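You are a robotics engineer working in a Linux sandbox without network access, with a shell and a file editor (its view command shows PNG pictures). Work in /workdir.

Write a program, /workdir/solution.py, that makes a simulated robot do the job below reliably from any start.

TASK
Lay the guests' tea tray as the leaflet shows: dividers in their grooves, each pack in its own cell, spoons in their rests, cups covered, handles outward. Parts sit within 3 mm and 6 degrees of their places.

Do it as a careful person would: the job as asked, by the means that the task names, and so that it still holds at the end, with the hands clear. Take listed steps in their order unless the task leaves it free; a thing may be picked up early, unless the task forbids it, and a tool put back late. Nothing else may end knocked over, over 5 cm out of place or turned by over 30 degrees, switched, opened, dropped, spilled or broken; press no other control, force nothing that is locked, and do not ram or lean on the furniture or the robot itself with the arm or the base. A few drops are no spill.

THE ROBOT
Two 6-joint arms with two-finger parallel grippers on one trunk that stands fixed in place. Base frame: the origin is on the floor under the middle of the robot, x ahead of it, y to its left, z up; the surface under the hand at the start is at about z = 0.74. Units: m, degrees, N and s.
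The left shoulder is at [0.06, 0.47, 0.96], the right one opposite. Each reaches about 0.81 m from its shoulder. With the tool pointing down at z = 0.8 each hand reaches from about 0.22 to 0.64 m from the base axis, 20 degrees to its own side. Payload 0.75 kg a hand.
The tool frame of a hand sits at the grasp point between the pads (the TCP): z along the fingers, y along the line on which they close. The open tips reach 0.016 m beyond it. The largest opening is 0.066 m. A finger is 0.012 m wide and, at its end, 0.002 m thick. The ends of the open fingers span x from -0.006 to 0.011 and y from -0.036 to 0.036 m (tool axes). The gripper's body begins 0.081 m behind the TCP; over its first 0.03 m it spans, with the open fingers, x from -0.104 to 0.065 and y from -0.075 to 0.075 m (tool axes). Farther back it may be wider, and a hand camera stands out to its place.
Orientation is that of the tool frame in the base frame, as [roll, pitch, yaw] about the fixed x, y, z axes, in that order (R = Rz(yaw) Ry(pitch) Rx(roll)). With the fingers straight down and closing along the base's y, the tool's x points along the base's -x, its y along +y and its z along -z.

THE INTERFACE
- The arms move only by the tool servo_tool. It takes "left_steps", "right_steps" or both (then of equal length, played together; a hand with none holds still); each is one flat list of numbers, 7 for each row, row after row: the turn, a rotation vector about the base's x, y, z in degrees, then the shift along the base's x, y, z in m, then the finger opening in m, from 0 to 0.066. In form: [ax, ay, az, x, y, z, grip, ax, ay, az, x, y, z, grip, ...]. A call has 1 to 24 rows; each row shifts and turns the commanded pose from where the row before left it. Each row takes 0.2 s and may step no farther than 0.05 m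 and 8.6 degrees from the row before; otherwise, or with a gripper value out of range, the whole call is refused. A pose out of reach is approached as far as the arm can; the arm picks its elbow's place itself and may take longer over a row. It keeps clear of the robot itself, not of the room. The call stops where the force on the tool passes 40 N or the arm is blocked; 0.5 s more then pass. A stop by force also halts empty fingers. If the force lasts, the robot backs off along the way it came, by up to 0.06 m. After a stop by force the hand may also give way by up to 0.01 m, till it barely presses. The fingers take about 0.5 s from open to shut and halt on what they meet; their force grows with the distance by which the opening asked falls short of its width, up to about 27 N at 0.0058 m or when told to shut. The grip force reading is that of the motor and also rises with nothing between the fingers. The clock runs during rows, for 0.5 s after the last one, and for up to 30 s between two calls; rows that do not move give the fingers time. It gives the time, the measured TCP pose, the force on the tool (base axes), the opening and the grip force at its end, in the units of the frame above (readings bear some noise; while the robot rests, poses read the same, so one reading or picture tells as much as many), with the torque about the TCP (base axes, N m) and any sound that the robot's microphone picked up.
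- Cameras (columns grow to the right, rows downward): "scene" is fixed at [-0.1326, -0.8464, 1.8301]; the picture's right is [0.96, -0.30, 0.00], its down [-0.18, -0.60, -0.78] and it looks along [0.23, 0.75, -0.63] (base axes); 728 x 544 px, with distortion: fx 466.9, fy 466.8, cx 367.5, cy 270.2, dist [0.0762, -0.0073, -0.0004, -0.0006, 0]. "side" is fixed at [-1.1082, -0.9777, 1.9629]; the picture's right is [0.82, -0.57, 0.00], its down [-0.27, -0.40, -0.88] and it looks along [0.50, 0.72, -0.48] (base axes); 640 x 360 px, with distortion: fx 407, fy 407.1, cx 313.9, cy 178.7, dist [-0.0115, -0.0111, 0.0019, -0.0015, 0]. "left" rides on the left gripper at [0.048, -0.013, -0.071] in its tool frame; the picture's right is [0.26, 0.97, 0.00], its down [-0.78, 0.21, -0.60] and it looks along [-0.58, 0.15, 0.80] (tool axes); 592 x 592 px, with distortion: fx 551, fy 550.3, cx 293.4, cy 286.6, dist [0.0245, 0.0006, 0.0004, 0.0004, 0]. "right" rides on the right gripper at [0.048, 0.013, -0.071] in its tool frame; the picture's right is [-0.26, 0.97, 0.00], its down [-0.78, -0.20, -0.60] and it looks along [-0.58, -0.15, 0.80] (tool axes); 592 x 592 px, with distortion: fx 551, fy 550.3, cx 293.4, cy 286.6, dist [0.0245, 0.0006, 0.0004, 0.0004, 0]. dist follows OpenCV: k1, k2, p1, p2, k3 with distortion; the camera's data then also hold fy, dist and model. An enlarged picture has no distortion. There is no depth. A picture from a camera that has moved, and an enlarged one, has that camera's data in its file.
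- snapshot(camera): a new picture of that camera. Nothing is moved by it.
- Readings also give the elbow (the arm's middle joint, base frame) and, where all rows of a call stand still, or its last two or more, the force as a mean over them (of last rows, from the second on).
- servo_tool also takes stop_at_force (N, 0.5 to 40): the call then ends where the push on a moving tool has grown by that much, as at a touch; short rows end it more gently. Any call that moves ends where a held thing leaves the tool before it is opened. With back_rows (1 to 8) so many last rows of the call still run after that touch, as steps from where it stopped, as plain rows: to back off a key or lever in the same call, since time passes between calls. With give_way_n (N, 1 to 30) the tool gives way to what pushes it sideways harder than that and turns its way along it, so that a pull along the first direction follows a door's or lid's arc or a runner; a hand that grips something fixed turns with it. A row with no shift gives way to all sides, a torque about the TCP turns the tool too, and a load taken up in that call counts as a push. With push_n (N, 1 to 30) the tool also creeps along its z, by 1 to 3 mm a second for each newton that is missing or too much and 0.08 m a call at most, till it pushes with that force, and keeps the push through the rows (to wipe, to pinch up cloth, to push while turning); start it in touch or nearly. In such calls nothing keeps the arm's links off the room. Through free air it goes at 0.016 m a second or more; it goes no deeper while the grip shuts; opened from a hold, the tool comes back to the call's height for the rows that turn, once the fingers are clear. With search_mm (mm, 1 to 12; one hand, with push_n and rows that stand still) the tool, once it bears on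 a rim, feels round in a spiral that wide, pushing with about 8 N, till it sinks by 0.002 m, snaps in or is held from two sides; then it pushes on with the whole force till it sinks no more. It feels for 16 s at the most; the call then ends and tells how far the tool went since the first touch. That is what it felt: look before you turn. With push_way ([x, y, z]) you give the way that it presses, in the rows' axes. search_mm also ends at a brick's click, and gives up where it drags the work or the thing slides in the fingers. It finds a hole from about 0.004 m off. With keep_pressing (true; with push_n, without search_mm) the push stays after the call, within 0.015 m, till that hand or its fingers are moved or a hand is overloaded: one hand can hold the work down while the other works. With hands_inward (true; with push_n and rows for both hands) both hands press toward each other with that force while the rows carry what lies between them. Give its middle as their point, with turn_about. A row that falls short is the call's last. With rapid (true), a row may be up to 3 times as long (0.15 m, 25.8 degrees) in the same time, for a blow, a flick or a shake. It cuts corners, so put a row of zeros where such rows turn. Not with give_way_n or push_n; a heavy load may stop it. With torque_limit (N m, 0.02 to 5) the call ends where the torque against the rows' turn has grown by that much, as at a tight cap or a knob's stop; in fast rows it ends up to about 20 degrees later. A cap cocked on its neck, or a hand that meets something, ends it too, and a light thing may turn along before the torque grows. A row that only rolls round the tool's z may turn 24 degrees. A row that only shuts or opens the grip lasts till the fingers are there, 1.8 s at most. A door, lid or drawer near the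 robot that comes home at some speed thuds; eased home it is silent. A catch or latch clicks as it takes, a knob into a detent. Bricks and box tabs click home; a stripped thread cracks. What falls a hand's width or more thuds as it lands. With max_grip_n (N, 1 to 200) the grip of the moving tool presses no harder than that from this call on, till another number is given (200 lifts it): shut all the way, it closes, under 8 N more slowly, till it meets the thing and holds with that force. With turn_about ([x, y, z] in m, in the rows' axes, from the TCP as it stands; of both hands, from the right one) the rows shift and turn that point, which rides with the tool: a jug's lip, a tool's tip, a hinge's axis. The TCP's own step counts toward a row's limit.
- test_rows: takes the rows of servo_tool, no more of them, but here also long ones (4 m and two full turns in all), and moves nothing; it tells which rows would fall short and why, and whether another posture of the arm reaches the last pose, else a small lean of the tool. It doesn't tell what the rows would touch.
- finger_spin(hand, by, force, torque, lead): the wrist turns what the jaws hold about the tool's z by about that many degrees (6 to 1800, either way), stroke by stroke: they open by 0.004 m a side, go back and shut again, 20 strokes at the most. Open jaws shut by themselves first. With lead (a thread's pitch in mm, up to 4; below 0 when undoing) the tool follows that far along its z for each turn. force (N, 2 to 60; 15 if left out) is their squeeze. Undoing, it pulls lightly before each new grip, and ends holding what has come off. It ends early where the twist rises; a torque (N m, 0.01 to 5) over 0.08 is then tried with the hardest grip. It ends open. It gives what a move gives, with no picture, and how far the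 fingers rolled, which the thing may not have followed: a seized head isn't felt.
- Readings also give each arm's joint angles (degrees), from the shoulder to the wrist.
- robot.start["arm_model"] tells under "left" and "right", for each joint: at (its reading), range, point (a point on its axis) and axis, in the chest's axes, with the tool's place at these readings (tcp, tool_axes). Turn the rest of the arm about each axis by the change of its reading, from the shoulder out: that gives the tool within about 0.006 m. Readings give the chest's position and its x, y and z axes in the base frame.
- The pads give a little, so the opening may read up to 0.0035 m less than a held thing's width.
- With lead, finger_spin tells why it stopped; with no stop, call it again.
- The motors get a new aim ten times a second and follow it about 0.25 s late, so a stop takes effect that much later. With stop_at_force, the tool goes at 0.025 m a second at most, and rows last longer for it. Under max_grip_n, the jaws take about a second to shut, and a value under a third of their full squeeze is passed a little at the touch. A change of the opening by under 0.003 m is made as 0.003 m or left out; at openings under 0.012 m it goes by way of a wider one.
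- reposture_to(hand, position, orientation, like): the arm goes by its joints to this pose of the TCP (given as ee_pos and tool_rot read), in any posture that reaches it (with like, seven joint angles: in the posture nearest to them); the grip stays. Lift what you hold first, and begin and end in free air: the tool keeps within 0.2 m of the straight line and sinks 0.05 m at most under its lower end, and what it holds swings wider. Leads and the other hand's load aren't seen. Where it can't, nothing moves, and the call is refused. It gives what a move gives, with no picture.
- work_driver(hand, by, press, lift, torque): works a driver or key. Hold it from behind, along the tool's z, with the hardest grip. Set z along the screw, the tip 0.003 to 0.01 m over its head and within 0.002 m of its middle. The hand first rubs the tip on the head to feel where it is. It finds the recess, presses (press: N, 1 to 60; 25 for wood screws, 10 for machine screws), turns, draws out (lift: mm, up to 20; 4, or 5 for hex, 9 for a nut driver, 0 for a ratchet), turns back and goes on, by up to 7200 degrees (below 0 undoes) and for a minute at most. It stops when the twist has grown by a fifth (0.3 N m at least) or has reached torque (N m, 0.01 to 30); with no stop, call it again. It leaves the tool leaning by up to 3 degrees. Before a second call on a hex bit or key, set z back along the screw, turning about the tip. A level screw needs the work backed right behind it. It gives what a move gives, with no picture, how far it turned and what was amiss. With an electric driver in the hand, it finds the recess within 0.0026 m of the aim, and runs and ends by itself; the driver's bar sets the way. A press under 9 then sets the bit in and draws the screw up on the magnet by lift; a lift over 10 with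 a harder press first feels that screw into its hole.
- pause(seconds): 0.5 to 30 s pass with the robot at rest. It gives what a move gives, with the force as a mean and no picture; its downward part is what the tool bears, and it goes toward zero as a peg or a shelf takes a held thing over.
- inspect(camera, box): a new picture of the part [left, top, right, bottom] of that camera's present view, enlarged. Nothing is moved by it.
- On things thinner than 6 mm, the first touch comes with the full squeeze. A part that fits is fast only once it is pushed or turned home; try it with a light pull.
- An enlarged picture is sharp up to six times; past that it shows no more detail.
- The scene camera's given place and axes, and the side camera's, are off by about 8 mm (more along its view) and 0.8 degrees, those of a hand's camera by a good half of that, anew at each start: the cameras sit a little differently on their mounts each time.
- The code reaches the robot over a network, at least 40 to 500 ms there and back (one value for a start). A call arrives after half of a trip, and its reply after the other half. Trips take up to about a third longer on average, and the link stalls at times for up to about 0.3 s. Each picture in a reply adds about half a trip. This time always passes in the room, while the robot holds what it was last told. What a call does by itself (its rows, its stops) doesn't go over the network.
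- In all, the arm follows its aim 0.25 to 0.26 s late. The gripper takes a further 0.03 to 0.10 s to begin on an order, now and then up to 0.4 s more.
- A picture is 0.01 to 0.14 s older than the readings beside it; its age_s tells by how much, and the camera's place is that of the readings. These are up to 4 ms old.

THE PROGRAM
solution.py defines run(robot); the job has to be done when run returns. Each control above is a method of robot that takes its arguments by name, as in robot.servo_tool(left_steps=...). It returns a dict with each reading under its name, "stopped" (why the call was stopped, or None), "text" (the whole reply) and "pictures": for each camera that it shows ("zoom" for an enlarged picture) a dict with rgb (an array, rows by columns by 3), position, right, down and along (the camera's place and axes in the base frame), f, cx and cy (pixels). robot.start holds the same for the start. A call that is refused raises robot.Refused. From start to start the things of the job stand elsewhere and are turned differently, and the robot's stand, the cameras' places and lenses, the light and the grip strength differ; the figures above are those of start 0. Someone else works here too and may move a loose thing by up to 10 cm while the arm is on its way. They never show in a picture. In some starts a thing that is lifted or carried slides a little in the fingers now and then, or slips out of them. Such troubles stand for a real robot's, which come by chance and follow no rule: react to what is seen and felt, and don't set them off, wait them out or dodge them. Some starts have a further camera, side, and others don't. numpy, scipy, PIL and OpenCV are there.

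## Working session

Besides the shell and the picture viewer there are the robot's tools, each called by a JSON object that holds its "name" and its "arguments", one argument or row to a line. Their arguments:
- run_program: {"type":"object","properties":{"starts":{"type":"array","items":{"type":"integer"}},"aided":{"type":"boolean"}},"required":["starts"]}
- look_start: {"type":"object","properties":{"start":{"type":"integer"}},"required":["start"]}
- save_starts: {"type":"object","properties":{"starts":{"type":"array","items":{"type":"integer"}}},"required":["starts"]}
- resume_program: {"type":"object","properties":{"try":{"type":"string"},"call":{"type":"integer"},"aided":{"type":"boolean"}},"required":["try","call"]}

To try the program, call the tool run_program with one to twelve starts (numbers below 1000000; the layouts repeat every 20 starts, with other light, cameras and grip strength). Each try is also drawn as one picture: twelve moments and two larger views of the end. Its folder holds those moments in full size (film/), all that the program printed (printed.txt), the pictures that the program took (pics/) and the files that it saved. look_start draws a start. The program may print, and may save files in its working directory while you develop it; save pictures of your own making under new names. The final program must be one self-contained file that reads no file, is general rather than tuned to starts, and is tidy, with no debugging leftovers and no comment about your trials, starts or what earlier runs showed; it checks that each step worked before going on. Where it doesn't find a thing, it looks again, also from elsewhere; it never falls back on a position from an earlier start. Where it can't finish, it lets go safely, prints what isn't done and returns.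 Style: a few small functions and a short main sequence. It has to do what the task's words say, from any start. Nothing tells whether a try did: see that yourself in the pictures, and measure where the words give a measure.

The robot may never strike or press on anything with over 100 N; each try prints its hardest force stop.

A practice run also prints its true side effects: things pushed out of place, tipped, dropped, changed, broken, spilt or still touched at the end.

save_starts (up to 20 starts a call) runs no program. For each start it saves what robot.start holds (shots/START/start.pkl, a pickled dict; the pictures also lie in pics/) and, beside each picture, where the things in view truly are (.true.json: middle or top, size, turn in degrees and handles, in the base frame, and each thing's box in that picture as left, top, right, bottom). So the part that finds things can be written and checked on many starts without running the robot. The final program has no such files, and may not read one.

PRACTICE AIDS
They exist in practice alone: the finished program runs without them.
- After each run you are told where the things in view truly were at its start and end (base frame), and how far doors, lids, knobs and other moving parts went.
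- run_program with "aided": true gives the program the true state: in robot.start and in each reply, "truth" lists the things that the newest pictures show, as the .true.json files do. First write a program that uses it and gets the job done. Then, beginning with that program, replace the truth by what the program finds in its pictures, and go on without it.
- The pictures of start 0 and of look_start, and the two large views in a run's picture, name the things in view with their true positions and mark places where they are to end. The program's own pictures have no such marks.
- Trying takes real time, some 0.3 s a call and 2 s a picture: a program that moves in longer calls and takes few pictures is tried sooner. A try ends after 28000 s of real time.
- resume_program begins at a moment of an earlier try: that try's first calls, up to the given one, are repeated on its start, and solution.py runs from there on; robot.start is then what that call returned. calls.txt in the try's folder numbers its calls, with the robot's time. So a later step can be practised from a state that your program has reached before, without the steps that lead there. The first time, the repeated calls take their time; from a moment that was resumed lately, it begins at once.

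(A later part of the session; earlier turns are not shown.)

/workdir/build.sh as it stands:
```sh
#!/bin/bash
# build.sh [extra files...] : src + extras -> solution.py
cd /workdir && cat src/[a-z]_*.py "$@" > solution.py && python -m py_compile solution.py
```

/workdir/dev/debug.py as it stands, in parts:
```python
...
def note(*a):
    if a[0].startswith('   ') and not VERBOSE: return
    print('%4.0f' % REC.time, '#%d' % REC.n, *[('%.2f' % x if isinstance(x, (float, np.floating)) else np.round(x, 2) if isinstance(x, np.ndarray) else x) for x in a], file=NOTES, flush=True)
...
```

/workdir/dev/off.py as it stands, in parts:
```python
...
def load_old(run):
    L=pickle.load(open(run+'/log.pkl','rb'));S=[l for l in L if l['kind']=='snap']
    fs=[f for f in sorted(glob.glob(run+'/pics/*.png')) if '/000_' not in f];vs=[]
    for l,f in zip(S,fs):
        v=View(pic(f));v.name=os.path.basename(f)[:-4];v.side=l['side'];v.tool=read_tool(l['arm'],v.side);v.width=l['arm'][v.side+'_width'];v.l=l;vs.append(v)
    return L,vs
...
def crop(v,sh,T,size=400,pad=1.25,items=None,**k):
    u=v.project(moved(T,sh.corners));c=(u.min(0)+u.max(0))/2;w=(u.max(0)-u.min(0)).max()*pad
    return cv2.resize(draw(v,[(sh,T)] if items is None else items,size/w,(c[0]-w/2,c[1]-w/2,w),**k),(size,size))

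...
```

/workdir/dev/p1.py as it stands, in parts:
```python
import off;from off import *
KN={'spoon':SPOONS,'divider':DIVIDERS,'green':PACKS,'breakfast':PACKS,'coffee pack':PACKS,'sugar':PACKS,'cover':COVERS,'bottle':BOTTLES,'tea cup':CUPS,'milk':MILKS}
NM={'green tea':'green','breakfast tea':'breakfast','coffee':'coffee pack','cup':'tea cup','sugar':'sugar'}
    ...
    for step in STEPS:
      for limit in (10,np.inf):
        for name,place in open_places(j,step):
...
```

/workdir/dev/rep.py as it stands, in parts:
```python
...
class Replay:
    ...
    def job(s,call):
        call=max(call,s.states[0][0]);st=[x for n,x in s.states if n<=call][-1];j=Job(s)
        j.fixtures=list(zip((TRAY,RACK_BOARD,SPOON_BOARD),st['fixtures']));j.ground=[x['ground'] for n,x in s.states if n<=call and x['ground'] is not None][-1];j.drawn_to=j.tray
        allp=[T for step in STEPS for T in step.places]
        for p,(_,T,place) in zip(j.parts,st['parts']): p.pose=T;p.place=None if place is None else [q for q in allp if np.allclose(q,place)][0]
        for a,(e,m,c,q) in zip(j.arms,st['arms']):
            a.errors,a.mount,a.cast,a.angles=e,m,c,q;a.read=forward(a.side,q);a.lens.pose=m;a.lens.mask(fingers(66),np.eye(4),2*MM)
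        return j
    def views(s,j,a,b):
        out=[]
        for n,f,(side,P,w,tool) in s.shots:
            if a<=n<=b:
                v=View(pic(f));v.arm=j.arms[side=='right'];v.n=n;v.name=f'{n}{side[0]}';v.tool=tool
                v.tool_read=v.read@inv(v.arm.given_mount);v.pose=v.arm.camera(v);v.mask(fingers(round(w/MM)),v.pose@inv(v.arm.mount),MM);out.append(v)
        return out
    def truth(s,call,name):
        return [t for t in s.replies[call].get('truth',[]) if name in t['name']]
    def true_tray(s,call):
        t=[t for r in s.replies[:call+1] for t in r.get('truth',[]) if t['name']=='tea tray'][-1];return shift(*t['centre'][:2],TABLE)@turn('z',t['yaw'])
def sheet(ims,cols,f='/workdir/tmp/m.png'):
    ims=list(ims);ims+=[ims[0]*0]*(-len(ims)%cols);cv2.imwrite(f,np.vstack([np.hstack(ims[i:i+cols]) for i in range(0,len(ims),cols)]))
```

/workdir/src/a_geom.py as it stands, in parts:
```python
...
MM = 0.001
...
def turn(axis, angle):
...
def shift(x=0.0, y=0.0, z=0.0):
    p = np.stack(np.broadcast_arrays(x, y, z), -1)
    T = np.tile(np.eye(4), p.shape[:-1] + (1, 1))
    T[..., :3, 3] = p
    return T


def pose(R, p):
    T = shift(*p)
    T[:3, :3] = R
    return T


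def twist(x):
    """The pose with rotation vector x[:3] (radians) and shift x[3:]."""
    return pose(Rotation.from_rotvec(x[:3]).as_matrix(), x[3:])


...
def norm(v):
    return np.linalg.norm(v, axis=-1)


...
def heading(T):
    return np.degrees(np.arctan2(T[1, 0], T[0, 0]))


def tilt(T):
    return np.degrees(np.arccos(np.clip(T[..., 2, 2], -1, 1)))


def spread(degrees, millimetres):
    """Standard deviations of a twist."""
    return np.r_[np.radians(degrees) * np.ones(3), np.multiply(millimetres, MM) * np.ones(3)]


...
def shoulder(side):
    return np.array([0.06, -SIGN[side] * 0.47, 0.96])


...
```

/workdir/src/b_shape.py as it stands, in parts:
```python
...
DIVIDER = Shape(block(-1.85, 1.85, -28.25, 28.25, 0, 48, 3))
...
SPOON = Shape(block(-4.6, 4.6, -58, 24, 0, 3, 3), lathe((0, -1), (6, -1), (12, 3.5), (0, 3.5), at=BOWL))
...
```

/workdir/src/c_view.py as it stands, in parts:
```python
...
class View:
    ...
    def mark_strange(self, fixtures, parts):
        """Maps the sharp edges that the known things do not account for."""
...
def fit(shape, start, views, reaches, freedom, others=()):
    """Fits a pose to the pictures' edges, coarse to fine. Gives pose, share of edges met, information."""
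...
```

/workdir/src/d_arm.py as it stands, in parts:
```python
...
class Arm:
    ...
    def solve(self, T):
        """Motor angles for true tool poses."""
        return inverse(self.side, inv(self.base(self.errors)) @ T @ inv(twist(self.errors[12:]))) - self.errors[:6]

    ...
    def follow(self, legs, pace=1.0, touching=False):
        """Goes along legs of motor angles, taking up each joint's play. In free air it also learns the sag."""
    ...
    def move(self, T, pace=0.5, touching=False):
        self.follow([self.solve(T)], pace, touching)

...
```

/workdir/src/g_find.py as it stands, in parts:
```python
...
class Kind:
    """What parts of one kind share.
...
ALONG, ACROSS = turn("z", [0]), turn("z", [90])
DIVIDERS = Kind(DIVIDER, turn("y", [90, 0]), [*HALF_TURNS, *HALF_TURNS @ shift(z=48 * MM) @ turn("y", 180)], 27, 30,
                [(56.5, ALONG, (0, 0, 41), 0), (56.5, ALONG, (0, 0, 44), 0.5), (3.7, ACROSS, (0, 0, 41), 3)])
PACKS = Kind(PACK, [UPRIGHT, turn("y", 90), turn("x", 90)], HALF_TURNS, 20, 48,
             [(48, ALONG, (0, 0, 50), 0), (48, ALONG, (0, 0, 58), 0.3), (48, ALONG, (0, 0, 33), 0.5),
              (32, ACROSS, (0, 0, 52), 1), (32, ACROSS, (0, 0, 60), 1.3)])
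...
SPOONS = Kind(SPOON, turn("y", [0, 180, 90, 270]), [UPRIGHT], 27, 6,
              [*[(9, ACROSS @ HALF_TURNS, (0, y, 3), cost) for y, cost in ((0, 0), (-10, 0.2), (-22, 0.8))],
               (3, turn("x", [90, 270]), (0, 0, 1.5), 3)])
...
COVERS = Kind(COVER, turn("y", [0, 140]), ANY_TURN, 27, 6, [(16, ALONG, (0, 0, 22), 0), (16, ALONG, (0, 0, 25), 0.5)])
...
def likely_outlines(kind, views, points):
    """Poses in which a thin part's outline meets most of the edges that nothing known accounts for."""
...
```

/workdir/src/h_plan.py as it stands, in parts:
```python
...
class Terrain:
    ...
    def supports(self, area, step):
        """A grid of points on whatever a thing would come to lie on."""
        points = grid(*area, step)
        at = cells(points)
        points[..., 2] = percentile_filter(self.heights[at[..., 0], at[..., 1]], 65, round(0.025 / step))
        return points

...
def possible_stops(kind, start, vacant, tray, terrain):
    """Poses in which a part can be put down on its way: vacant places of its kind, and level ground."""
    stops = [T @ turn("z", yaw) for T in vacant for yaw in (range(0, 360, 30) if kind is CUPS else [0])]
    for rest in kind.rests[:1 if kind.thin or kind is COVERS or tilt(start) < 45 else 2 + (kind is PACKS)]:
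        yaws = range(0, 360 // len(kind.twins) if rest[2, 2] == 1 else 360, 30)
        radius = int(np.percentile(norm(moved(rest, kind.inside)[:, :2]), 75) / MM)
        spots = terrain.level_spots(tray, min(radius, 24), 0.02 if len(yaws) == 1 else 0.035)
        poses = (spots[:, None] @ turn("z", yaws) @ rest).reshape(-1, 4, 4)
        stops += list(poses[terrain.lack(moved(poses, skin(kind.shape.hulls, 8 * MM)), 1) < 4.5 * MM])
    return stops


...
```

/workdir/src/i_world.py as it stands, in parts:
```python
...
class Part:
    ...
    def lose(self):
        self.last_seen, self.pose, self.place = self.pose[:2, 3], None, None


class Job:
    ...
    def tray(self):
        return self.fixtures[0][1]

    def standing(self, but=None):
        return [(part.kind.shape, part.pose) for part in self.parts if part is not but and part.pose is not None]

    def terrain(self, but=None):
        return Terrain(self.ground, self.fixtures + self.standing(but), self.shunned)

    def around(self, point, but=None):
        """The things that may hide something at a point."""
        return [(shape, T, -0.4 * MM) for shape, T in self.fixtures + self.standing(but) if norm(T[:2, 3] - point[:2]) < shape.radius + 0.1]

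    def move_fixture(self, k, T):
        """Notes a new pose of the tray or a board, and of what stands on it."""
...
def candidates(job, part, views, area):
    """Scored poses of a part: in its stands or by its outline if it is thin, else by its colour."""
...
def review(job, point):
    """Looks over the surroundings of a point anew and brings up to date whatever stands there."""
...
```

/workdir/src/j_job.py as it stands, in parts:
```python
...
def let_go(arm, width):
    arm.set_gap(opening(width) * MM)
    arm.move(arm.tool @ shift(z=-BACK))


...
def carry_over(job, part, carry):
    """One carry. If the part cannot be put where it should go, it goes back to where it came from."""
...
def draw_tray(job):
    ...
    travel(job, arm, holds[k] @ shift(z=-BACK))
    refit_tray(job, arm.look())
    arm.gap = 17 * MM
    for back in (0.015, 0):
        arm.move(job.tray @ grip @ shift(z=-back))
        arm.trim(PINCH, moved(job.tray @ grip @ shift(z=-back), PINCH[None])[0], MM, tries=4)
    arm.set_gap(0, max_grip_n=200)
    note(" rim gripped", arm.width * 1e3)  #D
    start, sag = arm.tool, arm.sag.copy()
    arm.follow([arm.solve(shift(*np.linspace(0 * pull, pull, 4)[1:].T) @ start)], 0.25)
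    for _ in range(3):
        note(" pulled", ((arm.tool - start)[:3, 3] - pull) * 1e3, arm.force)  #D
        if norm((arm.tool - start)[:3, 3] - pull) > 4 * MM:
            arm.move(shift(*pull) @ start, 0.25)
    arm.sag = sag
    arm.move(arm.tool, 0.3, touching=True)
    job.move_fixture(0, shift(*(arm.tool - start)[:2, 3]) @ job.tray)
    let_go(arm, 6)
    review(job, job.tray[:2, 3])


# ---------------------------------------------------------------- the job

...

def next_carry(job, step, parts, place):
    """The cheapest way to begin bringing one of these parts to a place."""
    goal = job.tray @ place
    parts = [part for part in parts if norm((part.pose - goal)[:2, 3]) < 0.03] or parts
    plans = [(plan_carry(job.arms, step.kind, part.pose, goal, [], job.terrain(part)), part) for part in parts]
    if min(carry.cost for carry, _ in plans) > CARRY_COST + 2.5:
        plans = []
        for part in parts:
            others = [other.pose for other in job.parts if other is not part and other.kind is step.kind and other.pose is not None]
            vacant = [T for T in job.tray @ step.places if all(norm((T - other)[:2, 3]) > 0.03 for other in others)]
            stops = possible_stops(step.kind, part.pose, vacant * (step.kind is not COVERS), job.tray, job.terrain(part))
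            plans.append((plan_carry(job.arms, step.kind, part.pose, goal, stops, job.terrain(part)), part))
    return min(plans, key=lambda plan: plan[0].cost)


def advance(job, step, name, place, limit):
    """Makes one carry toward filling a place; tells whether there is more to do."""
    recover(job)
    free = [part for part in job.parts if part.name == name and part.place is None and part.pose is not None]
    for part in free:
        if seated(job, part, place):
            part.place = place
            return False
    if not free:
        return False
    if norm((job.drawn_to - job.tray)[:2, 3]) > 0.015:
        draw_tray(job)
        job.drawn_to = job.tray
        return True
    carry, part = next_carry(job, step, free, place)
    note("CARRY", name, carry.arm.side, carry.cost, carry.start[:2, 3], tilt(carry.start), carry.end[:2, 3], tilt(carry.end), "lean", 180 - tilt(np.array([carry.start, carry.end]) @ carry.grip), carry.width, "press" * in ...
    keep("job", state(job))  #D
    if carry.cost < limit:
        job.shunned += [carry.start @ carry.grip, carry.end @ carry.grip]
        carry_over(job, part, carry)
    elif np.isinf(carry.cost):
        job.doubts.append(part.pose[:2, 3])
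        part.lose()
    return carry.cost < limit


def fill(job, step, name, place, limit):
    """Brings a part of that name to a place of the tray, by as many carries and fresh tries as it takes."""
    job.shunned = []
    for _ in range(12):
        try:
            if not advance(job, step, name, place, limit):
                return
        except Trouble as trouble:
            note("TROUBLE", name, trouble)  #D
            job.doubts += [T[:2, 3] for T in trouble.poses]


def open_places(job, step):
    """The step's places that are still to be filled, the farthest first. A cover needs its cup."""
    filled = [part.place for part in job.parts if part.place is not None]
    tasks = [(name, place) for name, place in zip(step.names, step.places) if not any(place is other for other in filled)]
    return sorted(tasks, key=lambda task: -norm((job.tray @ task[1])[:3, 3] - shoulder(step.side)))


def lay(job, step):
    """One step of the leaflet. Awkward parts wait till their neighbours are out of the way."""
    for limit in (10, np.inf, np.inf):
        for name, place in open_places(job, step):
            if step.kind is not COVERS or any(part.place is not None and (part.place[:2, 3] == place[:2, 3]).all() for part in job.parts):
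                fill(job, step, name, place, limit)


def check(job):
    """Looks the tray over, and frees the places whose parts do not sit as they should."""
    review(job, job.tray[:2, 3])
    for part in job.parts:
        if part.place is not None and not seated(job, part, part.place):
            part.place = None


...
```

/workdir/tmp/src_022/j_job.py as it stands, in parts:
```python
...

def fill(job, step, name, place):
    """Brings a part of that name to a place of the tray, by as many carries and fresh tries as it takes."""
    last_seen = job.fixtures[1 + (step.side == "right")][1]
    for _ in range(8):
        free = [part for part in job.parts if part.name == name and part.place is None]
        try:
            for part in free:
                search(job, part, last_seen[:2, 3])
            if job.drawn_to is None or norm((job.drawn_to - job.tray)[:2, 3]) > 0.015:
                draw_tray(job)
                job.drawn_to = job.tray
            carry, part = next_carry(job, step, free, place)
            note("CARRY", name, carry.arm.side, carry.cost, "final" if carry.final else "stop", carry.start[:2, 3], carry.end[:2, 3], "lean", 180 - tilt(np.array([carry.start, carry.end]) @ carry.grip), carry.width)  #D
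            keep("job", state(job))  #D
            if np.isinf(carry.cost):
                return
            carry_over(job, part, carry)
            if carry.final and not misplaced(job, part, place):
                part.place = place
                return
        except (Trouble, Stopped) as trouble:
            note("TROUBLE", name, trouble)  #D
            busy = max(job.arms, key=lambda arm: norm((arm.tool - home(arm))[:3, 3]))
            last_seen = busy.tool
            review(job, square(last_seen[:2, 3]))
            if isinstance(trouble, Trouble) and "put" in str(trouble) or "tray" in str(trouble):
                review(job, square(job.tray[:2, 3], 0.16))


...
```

```bash
cd /workdir && python3 - <<'EOF'
import re
def sub(f,a,b,c=1):
    s=open(f).read();assert a in s,(f,a);open(f,'w').write(s.replace(a,b,c))
j='src/j_job.py'
sub(j,'''            vacant = [T for T in job.tray @ step.places if all(norm((T - other)[:2, 3]) > 0.03 for other in others)]
            stops = possible_stops(step.kind, part.pose, vacant * (step.kind is not COVERS), job.tray, job.terrain(part))
''','''            vacant = [T for T in (job.tray @ place for _, place in open_places(job, step)) if all(norm((T - other)[:2, 3]) > 0.03 for other in others)]
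            stops = possible_stops(step.kind, part.pose, vacant, job.tray, job.terrain(part))
''')
s=open(j).read()
a=s.index('def open_places');b=s.index('def lay(');op=s[a:b];s=s[:a]+s[b:]
op='''def open_places(job, step):
    """The step's places that are still to be filled, the farthest first. A cover needs its cup."""
    filled = [part.place for part in job.parts if part.place is not None]
    tasks = [(name, place) for name, place in zip(step.names, step.places) if not any(place is other for other in filled)
             and (step.kind is not COVERS or any((place == other)[:2, 3].all() for other in filled))]
    return sorted(tasks, key=lambda task: -norm((job.tray @ task[1])[:3, 3] - shoulder(step.side)))


'''
s=s.replace('def next_carry',op+'def next_carry')
a=s.index('def lay(');b=s.index('def check(')
s=s[:a]+'''def lay(job, step):
    """One step of the leaflet. A part that cannot be reached gets another turn when its neighbours are out of the way."""
    for _ in range(2):
        for name, place in open_places(job, step):
            fill(job, step, name, place)


'''+s[b:]
s=s.replace('def advance(job, step, name, place, limit):','def advance(job, step, name, place):').replace('def fill(job, step, name, place, limit):','def fill(job, step, name, place):').replace('advance(job, step, name, place, limit)','advance(job, step, name, place)')
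s=s.replace('''    if carry.cost < limit:
        job.shunned += [carry.start @ carry.grip, carry.end @ carry.grip]
        carry_over(job, part, carry)
    elif np.isinf(carry.cost):
        job.doubts.append(part.pose[:2, 3])
        part.lose()
    return carry.cost < limit
''','''    if np.isinf(carry.cost):
        job.doubts.append(part.pose[:2, 3])
        part.lose()
        return False
    job.shunned += [carry.start @ carry.grip, carry.end @ carry.grip]
    carry_over(job, part, carry)
    return True
''')
s=s.replace('''    start, sag = arm.tool, arm.sag.copy()
    arm.follow([arm.solve(shift(*np.linspace(0 * pull, pull, 4)[1:].T) @ start)], 0.25)
    for _ in range(3):
        note(" pulled", ((arm.tool - start)[:3, 3] - pull) * 1e3, arm.force)  #D
        if norm((arm.tool - start)[:3, 3] - pull) > 4 * MM:
            arm.move(shift(*pull) @ start, 0.25)
    arm.sag = sag
    arm.move(arm.tool, 0.3, touching=True)
    job.move_fixture(0, shift(*(arm.tool - start)[:2, 3]) @ job.tray)
    let_go(arm, 6)
    review(job, job.tray[:2, 3])
''','''    start, sag = arm.tool, arm.sag.copy()
    try:
        arm.follow([arm.solve(shift(*np.linspace(0 * pull, pull, 4)[1:].T) @ start)], 0.25)
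        for _ in range(3):
            note(" pulled", ((arm.tool - start)[:3, 3] - pull) * 1e3, arm.force)  #D
            if norm((arm.tool - start)[:3, 3] - pull) > 4 * MM:
                arm.move(shift(*pull) @ start, 0.25)
    finally:
        arm.sag = sag
        arm.move(arm.tool, 0.3, touching=True)
        job.move_fixture(0, shift(*(arm.tool - start)[:2, 3]) @ job.tray)
        let_go(arm, 6)
    review(job, job.tray[:2, 3])
''')
open(j,'w').write(s)
sub('src/h_plan.py','kind.rests[:1 if kind.thin or kind is COVERS or tilt(start) < 45 else 2 + (kind is PACKS)]','kind.rests[:1 if kind in (SPOONS, COVERS) or tilt(start) < 45 else 2 + (kind is PACKS)]')
sub('src/g_find.py','DIVIDERS = Kind(DIVIDER, turn("y", [90, 0])','DIVIDERS = Kind(DIVIDER, turn("y", [0, 90])')
sub('dev/p1.py','for limit in (10,np.inf):','for limit in (np.inf,np.inf):')
EOF
(python3 dev/p1.py 0 1 2 3 4 5 > tmp/a.txt 2>&1 &  python3 dev/p1.py 7 11 13 15 18 > tmp/b.txt 2>&1; wait); cat tmp/a.txt tmp/b.txt
```

```text
0 (0.43,0.08,92)>(0.43,0.08) 1s bot:4.3r40/40 spo:9.5r17/20 >:1.9l16/16 cup:7.5r11/24 >:2.1l16/16 cov:6.3r8/8 >:1.4l16/16  19 carries [] 9s
1 (0.41,0.10,-90)>(0.38,0.07) 0s sug:11.1l14/14 >:5.5r42/48 cof:12.9l22/22 >:6.6l34/56 mil:10.9l8/8 >:5.5l40/40 cup:4.2r32/32 cov:4.1r40/40  19 carries [] 10s
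2 (0.47,0.13,-96)>(0.42,0.12) 1s mil:5.5l41/40 spo:7.7r15/20 >:1.2l8/8 cup:6.1r5/16 >:0.8l0/0 cov:5.2r8/8 >:0.5l0/0  19 carries [] 9s
3 (0.49,0.03,178)>(0.40,0.06) 1s div:4.9l30/32 gre:5.9l40/40 mil:7.2l33/48 spo:8.3r33/39 cup:7.9r48/48 cov:4.7r40/40  16 carries [] 11s
4 (0.59,0.12,-88)>(0.44,0.07) 1s bre:9.9l24/32 >:0.7l0/0 spo:4.8r15/29 cup:5.9r8/8 >:1.1l8/8 cov:5.9r48/48  18 carries [] 5s
5 (0.52,0.11,-11)>(0.49,0.12) 0s bot:5.9r8/8 >:1.2l16/16 mil:10.4l7/8 >:5.6l40/40 spo:7.6r39/41 cup:8.0r8/8 >:3.2l32/32 cup:10.7r39/40 >:0.9l8/8 cov:6.4r37/56  20 carries [] 11s
7 (0.47,-0.01,-176)>(0.44,-0.07) 1s div:6.2l0/0 >:1.3r8/8 div:6.0l1/0 >:1.1r8/8 div:5.9l0/0 >:1.0r8/8 gre:6.7l8/8 >:1.6r16/16 bre:5.9l9/8 >:0.9r8/8 cof:6.4l9/8 >:0.8r8/8 sug:5.7l1/0 >:0.7r0/0  23 carries [] 9s
11 (0.51,-0.02,-88)>(0.42,-0.00) 1s cof:8.4l17/16 >:1.0l8/8  15 carries ['cup', 'cover'] 4s
13 (0.48,0.09,-86)>(0.39,0.07) 1s bre:14.5l14/14 >:7.9l34/56 cup:4.7r40/40  17 carries [] 5s
15 (0.48,0.08,-97)>(0.40,0.05) 1s cov:4.2r40/40  16 carries [] 4s
18 (0.46,0.02,-86)>(0.42,0.02) 1s bre:11.3l6/6 >:5.9l42/48 cup:6.8r24/24 >:0.7l0/0  17 carries ['milk'] 5s
```

```bash
cd /workdir && cat > tmp/q.py <<'EOF'
import sys;sys.path.insert(0,'dev')
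from rep import *
R=Replay('022_start8');j=R.job(442);vs=R.views(j,442,450);print([v.name for v in vs])
sp=[p for p in j.parts if p.kind is SPOONS];print([p.pose is None for p in sp]);print(R.truth(450,'spoon'))
for p in sp:
    if p.pose is not None: print(p.pose[:3,3])
t=[t for t in R.truth(450,'spoon')]
area=np.array([(0.3,0.6),(-0.35,-0.05)])
lost=[p for p in sp if p.pose is None][0]
t0=time.time();C=list(candidates(j,lost,vs,area));print(time.time()-t0)
for s,T in C[:12]: print(round(s,2),T[:3,3],round(heading(T)),round(tilt(T)))
s,T=max(C,key=lambda c:c[0])
sheet([crop(v,SPOON,T,300) for v in vs[:4]],4)
EOF
python3 tmp/q.py
```

```text
['444r', '446r', '448r', '450r']
[False, False]
[{'name': 'coffee spoon', 'centre': [0.351, 0.071, 0.773], 'size': [0.024, 0.116, 0.005], 'yaw': -88.0, 'tilt': 0, 'foot_top_z': [0.771, 0.775]}, {'name': 'coffee spoon', 'centre': [0.362, -0.17, 0.755], 'size': [0.024, 0.116, 0.005], 'yaw': 125.0, 'tilt': 95, 'foot_top_z': [0.735, 0.774]}]
[0.352 0.075 0.772]
[ 0.374 -0.25   0.761]Traceback (most recent call last):
  File "/workdir/tmp/q.py", line 9, in <module>
    lost=[p for p in sp if p.pose is None][0]
         ~~~~~~~~~~~~~~~~~~~~~~~~~~~~~~~~~^^^
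IndexError: list index out of range
```

```bash
cd /workdir && sed -i 's/^lost=.*/lost=sp[1];lost.pose=None/' tmp/q.py && python3 tmp/q.py | tail -14
```

```text
[ 0.374 -0.25   0.761]
1.55629563331604
0.0 [ 0.372 -0.193  0.758] -93 1
0.0 [ 0.373 -0.251  0.761] -93 0
0.0 [ 0.355 -0.023  0.77 ] -86 0
0.4 [ 0.37  -0.161  0.744] 73 175
0.39 [ 0.368 -0.161  0.742] -106 10
0.38 [ 0.361 -0.158  0.744] -107 173
0.36 [ 0.357 -0.159  0.747] -110 169
0.35 [ 0.367 -0.161  0.741] 76 1
0.33 [ 0.356 -0.162  0.748] 74 7
0.3 [ 0.369 -0.166  0.751] -101 7
0.3 [ 0.369 -0.166  0.751] -101 9
0.28 [ 0.368 -0.161  0.754] -111 177
```

View /workdir/tmp/m.png

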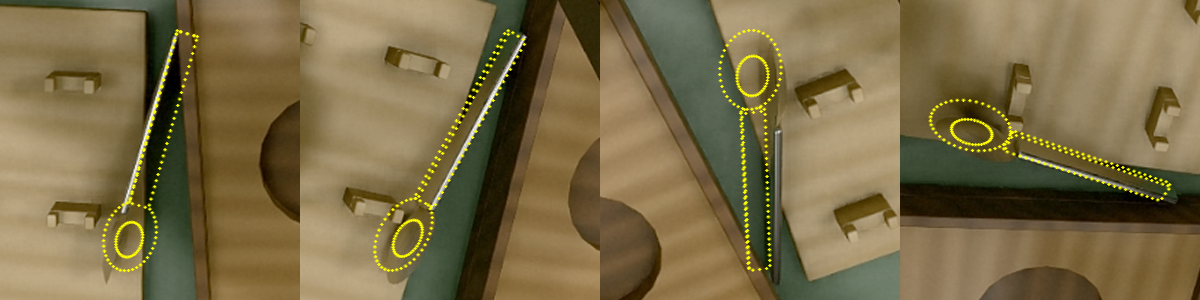

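```bash
cd /workdir && cat > tmp/q.py <<'EOF'
import sys;sys.path.insert(0,'dev')
from rep import *
R=Replay('022_start8');j=R.job(442);vs=R.views(j,442,450)
sp=[p for p in j.parts if p.kind is SPOONS];lost=sp[1];lost.pose=None
area=np.array([(0.3,0.6),(-0.35,-0.05)])
for v in vs: v.mark_strange(j.fixtures,j.standing())
G=likely_outlines(SPOONS,vs,j.terrain().supports(area,.002))
for T in G[:8]: print(T[:3,3],round(heading(T@turn('z',90))),round(tilt(T)))
t0=time.time();out=[]
for T in G[:1]:
  for U in (T@turn('z',a)@turn('y',r) for a in(0,180) for r in range(0,360,45)):
    for dz in (0,.008):
      F,s,_=fit(SPOON,shift(z=dz)@U,vs,(10,8,5,3,2,1,1),spread(12,6),j.around(U[:3,3]));out.append((s,F))
print(time.time()-t0)
out.sort(key=lambda o:-o[0])
for s,T in out[:8]: print(round(s,2),T[:3,3],round(heading(T@turn('z',90))),round(tilt(T)),T[2,1].round(2))
sheet([crop(v,SPOON,out[0][1],300) for v in vs[:4]]+[cv2.resize(cv2.cvtColor(np.uint8(v.maps['strange']*255),cv2.COLOR_GRAY2BGR),(300,300)) for v in vs],4)
EOF
python3 tmp/q.py
```

```text
[ 0.37  -0.166  0.749] -10 0
[ 0.37  -0.166  0.752] -10 180
[ 0.37  -0.16   0.741] -14 0
[ 0.37  -0.16   0.744] -14 180
[ 0.356 -0.16   0.749] 162 0
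[ 0.356 -0.16   0.752] 162 180
[ 0.372 -0.166  0.749] -6 0
[ 0.372 -0.166  0.752] -6 180
1.8988063335418701
0.46 [ 0.368 -0.163  0.748] -10 54 -0.1
0.43 [ 0.368 -0.165  0.752] -14 57 0.02
0.41 [ 0.372 -0.166  0.757] 166 86 -0.08
0.39 [ 0.368 -0.166  0.752] -10 99 -0.13
0.39 [ 0.368 -0.167  0.754] -13 146 -0.01
0.38 [ 0.368 -0.167  0.752] -13 129 -0.02
0.37 [ 0.367 -0.166  0.76 ] -10 83 -0.02
0.37 [ 0.372 -0.166  0.751] 174 92 0.02
```

View /workdir/tmp/m.png

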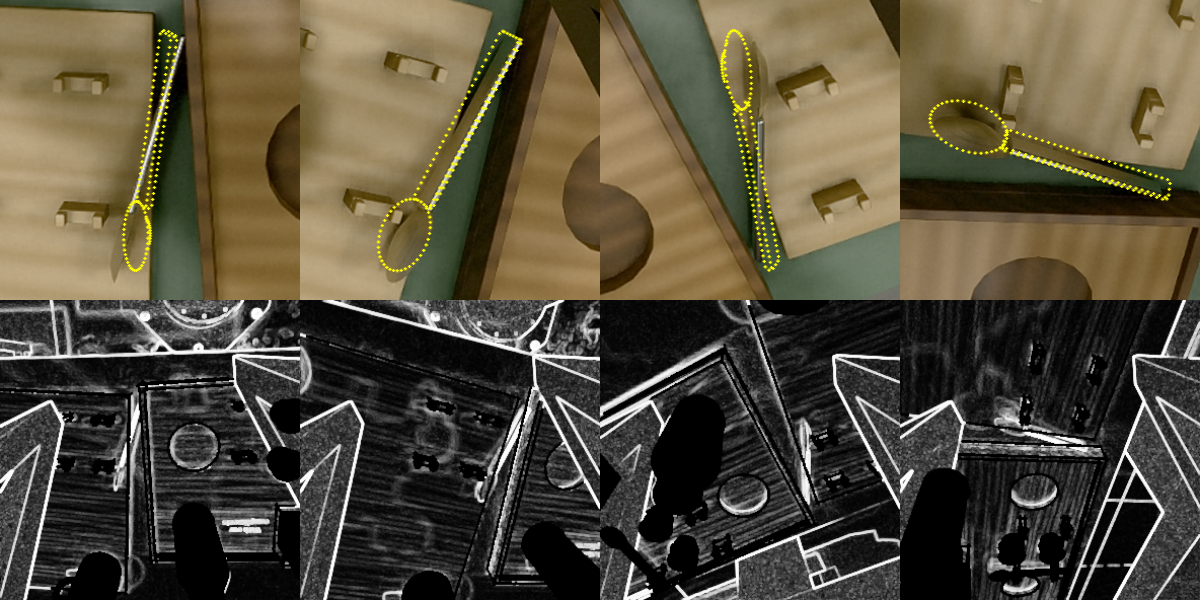

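```bash
cd /workdir && cat > tmp/q.py <<'EOF'
import sys;sys.path.insert(0,'dev')
from rep import *
R=Replay('022_start8');j=R.job(442);vs=R.views(j,442,450)
sp=[p for p in j.parts if p.kind is SPOONS];lost=sp[1];lost.pose=None
area=np.array([(0.3,0.6),(-0.35,-0.05)])
for v in vs: v.mark_strange(j.fixtures,j.standing())
G=likely_outlines(SPOONS,vs,j.terrain().supports(area,.002))
t0=time.time();rng=np.random.default_rng(0);others=j.around(G[0][:3,3])
def f(T): return fit(SPOON,T,vs,(6,3,2,1,1),spread(12,6),others)[:2]
pool=[f(shift(z=.004)@G[0]@turn('z',a)@turn('y',r)) for a in(0,180) for r in range(0,360,45)]
for it in range(4):
    pool.sort(key=lambda o:-o[1]);pool=pool[:6]
    pool+=[f(T@twist(rng.normal(size=6)*spread((4,25,4),(3,4,3)))) for T,_ in pool for _ in range(8)]
    print(it,round(max(s for _,s in pool),2),time.time()-t0)
pool.sort(key=lambda o:-o[1])
for T,s in pool[:5]: print(round(s,2),T[:3,3],round(heading(T@turn('z',90))),round(tilt(T)),T[2,1].round(2))
sheet([crop(v,SPOON,pool[0][0],300) for v in vs[:4]],4)
EOF
python3 tmp/q.py
```

```text
0 0.43 2.5798568725585938
1 0.47 4.470377206802368
2 0.48 6.21007513999939
3 0.48 7.948997735977173
0.48 [ 0.36  -0.167  0.742] -7 102 -0.24
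0.48 [ 0.369 -0.165  0.752] -15 61 0.05
0.48 [ 0.36  -0.167  0.741] -7 102 -0.24
0.48 [ 0.37  -0.163  0.753] -15 81 0.09
0.47 [ 0.369 -0.163  0.755] -15 83 0.11
```

View /workdir/tmp/m.png

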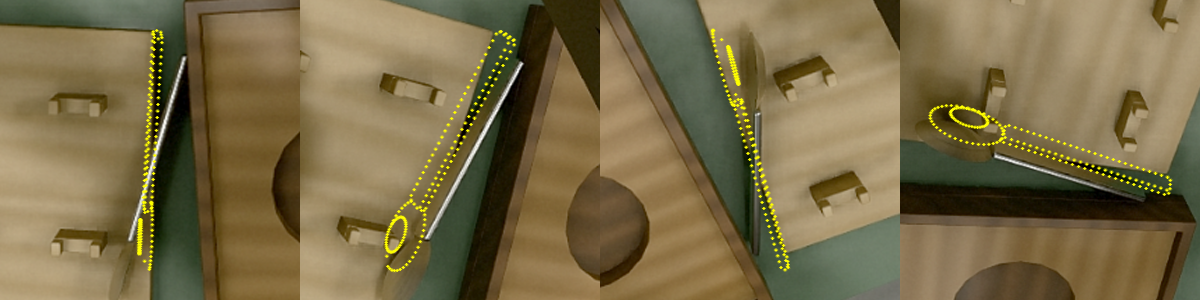

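```bash
cd /workdir && ls runs/022_start17 | head -20; cat runs/022_start17/printed.txt | tail -5; ls runs/022_start17/film | head -20; head -c 600 runs/022_start17/calls.txt
```

```text
calls.txt
film
film.png
log.pkl
notes.txt
pics
printed.txt
solution.py
Not done: spoon
cpu 49 s, 232 MB
00_0s.png
01_41s.png
02_106s.png
03_150s.png
04_213s.png
05_294s.png
06_405s.png
07_560s.png
08_769s.png
09_899s.png
10_1054s.png
11_1134s.png
1 1.9 s reposture_to
2 3.7 s reposture_to
3 5.4 s servo_tool
4 5.6 s snapshot
5 8.4 s servo_tool
6 8.7 s snapshot
7 12.5 s servo_tool
8 12.7 s snapshot
9 18.6 s servo_tool
10 19.7 s servo_tool
11 20.0 s snapshot
12 22.0 s servo_tool
13 22.3 s snapshot
14 24.8 s servo_tool
15 25.0 s snapshot
16 27.5 s servo_tool
17 27.7 s snapshot
18 31.8 s servo_tool
19 32.1 s snapshot
20 36.5 s servo_tool
21 36.8 s snapshot
22 40.5 s servo_tool
23 44.5 s servo_tool
24 44.7 s snapshot
25 47.7 s servo_tool
26 48.0 s snapshot
27 50.6 s servo_tool
28 50.8 s snapshot
29 54.6 s servo_tool
30 54.9 s snapshot
31 58.3
```

```bash
cd /workdir && cat > dev/sum.py <<'EOF'
"""sum.py RUN [-v]: one line per start of a dev run, judged on the last truth"""
import sys,glob,pickle,re,numpy as np
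def load(d):
    out=[]
    with open(d+'/log.pkl','rb') as f:
        while True:
            try: c=pickle.load(f)
            except Exception: return out
            if c[0]!='keep': out.append(c)
GOAL=[('divider',x,76,44,0) for x in(-114,-76,-38)]+[(n,x,76,53,0) for n,x in(('green',-133),('breakfast',-95),('coffee pack',-57),('sugar',-19))]+[('bottle',110,68,81,None),('milk',0,-18,24,None),('milk',0,-78,24,None),('spoon',-50,-45.5,33,0),('spoon',50,-45.5,33,0),('tea cup',-108,-40,43,180),('tea cup',108,-40,43,0),('cover',-108,-40,84,None),('cover',108,-40,84,None)]
for d in sorted(glob.glob(f'/workdir/runs/{sys.argv[1]}_start*'),key=lambda d:int(d.split('start')[1])):
    C=load(d);notes=open(d+'/notes.txt').read();tr=C[-1][2].get('truth',[]);line=''
    tray=[t for c in C for t in c[2].get('truth',[]) if t['name']=='tea tray']
    if tray:
        t=tray[-1];a=np.radians(t['yaw']);R=np.array([[np.cos(a),np.sin(a),0],[-np.sin(a),np.cos(a),0],[0,0,1]]);o=np.r_[t['centre'][:2],.74];worst=0
        for n,x,y,z,yaw in GOAL:
            c=[(R@(np.array(u['centre'])-o)*1e3-(x,y,z),u) for u in tr if n in u['name']]
            if not c: line+=f' {n}:unseen';continue
            e,u=min(c,key=lambda c:np.linalg.norm(c[0]));dy=0 if yaw is None else (u['yaw']-t['yaw']-yaw+90)%180-90
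            ti=u.get('tilt',0);ti=min(ti,180-ti) if n=='divider' else ti
            if '-v' in sys.argv or np.linalg.norm(e)>2.6 or abs(dy)>4.5 or ti>4: line+=f' {n}:{e.round(1)} y{dy:.0f} t{ti}'
            else: worst=max(worst,np.linalg.norm(e))
        line+=f' worst {worst:.1f}'
    T=[c[2]['time_s'] for c in C if 'time_s' in c[2]][-1]
    print(d.split('/')[-1],f'{T:.0f}s {len(C)}c carries {notes.count("CARRY")} slips {sum("left the tool" in str(c[2].get("stopped")) for c in C)} trouble {len(re.findall("TROUBLE (?!in put)",notes))} reviews {notes.count("REVIEW")} short {notes.count("SHORT")}',line,'|',open(d+'/printed.txt').read().replace('\n',';') if glob.glob(d+'/printed.txt') else '')
EOF
python3 dev/sum.py 022 -v | cut -c1-900; ./build.sh dev/debug.py
```

```text
022_start2 6092s 2566c carries 21 slips 2 trouble 30 reviews 218 short 0  divider:[ 0.5 -0.5  0. ] y0 t0 divider:[ 0.7 -0.5  0. ] y0 t0 divider:[0.8 0.5 0. ] y0 t0 green:[1.3 0.6 0. ] y0 t0 breakfast:[ 0.6 -0.5  0. ] y0 t0 coffee pack:[ 0.8 -0.5  0. ] y0 t0 sugar:[ 0.  -0.6  0. ] y0 t0 bottle:unseen milk:[ 1. -1.  0.] y0 t0 milk:[0.1 0.6 0. ] y0 t0 spoon:[0.2 3.1 0. ] y0 t0 spoon:[-0.8 -1.6  0. ] y-1 t0 tea cup:[517.5 258.   -2. ] y79 t13 tea cup:[301.5 258.   -2. ] y79 t13 cover:[-14.  -14.1 -37. ] y0 t51 cover:[-215.7    2.5  -57. ] y0 t6 worst 0.0 | Not done: cup;Not done: cup;Not done: cover;Not done: cover;cpu 2218 s, 256 MB;
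022_start6 741s 642c carries 11 slips 0 trouble 0 reviews 0 short 0  divider:[0. 0. 0.] y0 t0 divider:[0. 0. 0.] y0 t0 divider:[0. 0. 0.] y0 t0 green:[-1.  0.  0.] y0 t0 breakfast:[-1.  0.  0.] y0 t0 coffee pack:[-1.  0.  0.] y0 t0 sugar:[-1.  0.  0.] y0 t0 bottle:[-1.  1. -0.] y0 t0 milk:[ -1. -60.   0.] y0 t0 milk:[-1. -0.  0.] y0 t0 spoon:[300.   23.5  31. ] y-7 t2 spoon:[200.   23.5  31. ] y-7 t2 tea cup:[368. 228.  -2.] y-9 t0 tea cup:[152. 228.  -2.] y-9 t0 cover:[534.  93. -62.] y0 t0 cover:[318.  93. -62.] y0 t0 worst 0.0 | CRASH Refused: row 1 steps farther than a row can; nothing moved;cpu 36 s, 232 MB;
022_start8 931s 658c carries 20 slips 2 trouble 3 reviews 12 short 0  divider:[-0.4  0.   0. ] y0 t0 divider:[0.6 0.7 0. ] y0 t0 divider:[ 0.6 -0.6  0. ] y0 t0 green:[-0.4  0.7  0. ] y0 t0 breakfast:[0.6 1.3 0. ] y0 t0 coffee pack:[0.7 1.  0. ] y0 t0 sugar:[0.7 0.7 0. ] y0 t0 bottle:unseen milk:[ 1.4 -0.1  0. ] y0 t0 milk:[1.3 0.9 0. ] y0 t0 spoon:[ 1.4 -0.8  0. ] y0 t0 spoon:[-98.6  -0.8   0. ] y0 t0 tea cup:[-10.5   0.1   0. ] y0 t0 tea cup:[10.7  0.8  0. ] y1 t0 cover:[ 0.6  0.7 -0. ] y0 t0 cover:[-215.4    0.7   -0. ] y0 t0 worst 0.0 | Not done: spoon;Not done: cover;cpu 85 s, 244 MB;
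022_start17 1134s 875c carries 19 slips 0 trouble 1 reviews 4 short 0  divider:[1.3 1.  0. ] y0 t0 divider:[1.3 1.3 0. ] y0 t0 divider:[1.3 0.7 0. ] y0 t0 green:[2.3 1.3 0. ] y0 t0 breakfast:[2.3 1.6 0. ] y0 t0 coffee pack:[1.3 1.  0. ] y0 t0 sugar:[ 0.3 -0.7  0. ] y0 t0 bottle:unseen milk:[ 1.7 -0.   0. ] y0 t0 milk:[ 0.6 -0.   0. ] y0 t0 spoon:[ 1.2 -2.7  0. ] y0 t0 spoon:[-0.8  1.6  0. ] y0 t0 tea cup:[-10.7   1.1   0. ] y-1 t0 tea cup:[11.3  0.9  0. ] y1 t0 cover:[ 0.3  0.9 -0. ] y0 t0 cover:[-0.6  2.1 -0. ] y0 t0 worst 0.0 | Not done: spoon;cpu 49 s, 232 MB;
```

```bash
cd /workdir && python3 - <<'EOF'
s=open('dev/sum.py').read()
s=s.replace("('tea cup',-108,-40,43,180),('tea cup',108,-40,43,0)","('tea cup',-119.2,-40,43,180),('tea cup',119.2,-40,43,0)")
s=s.replace("c=[(R@(np.array(u['centre'])-o)*1e3-(x,y,z),u) for u in tr if n in u['name']]\n","c=[(R@(np.array(u['centre'])-o)*1e3-(x,y,z),u) for k in [k for k in C if 'truth' in k[2]][-6:] for u in k[2]['truth'] if n in u['name']]\n")
open('dev/sum.py','w').write(s)
EOF
python3 dev/sum.py 022 | cut -c1-300 | tail -2
```

```text
022_start8 931s 658c carries 20 slips 2 trouble 3 reviews 12 short 0  bottle:unseen spoon:[-98.6  -0.8   0. ] y0 t0 cover:[-215.4    0.7   -0. ] y0 t0 worst 1.6 | Not done: spoon;Not done: cover;cpu 85 s, 244 MB;
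022_start17 1134s 875c carries 19 slips 0 trouble 1 reviews 4 short 0  green:[2.3 1.3 0. ] y0 t0 breakfast:[2.3 1.6 0. ] y0 t0 bottle:unseen spoon:[ 1.2 -2.7  0. ] y0 t0 worst 2.2 | Not done: spoon;cpu 49 s, 232 MB;
```

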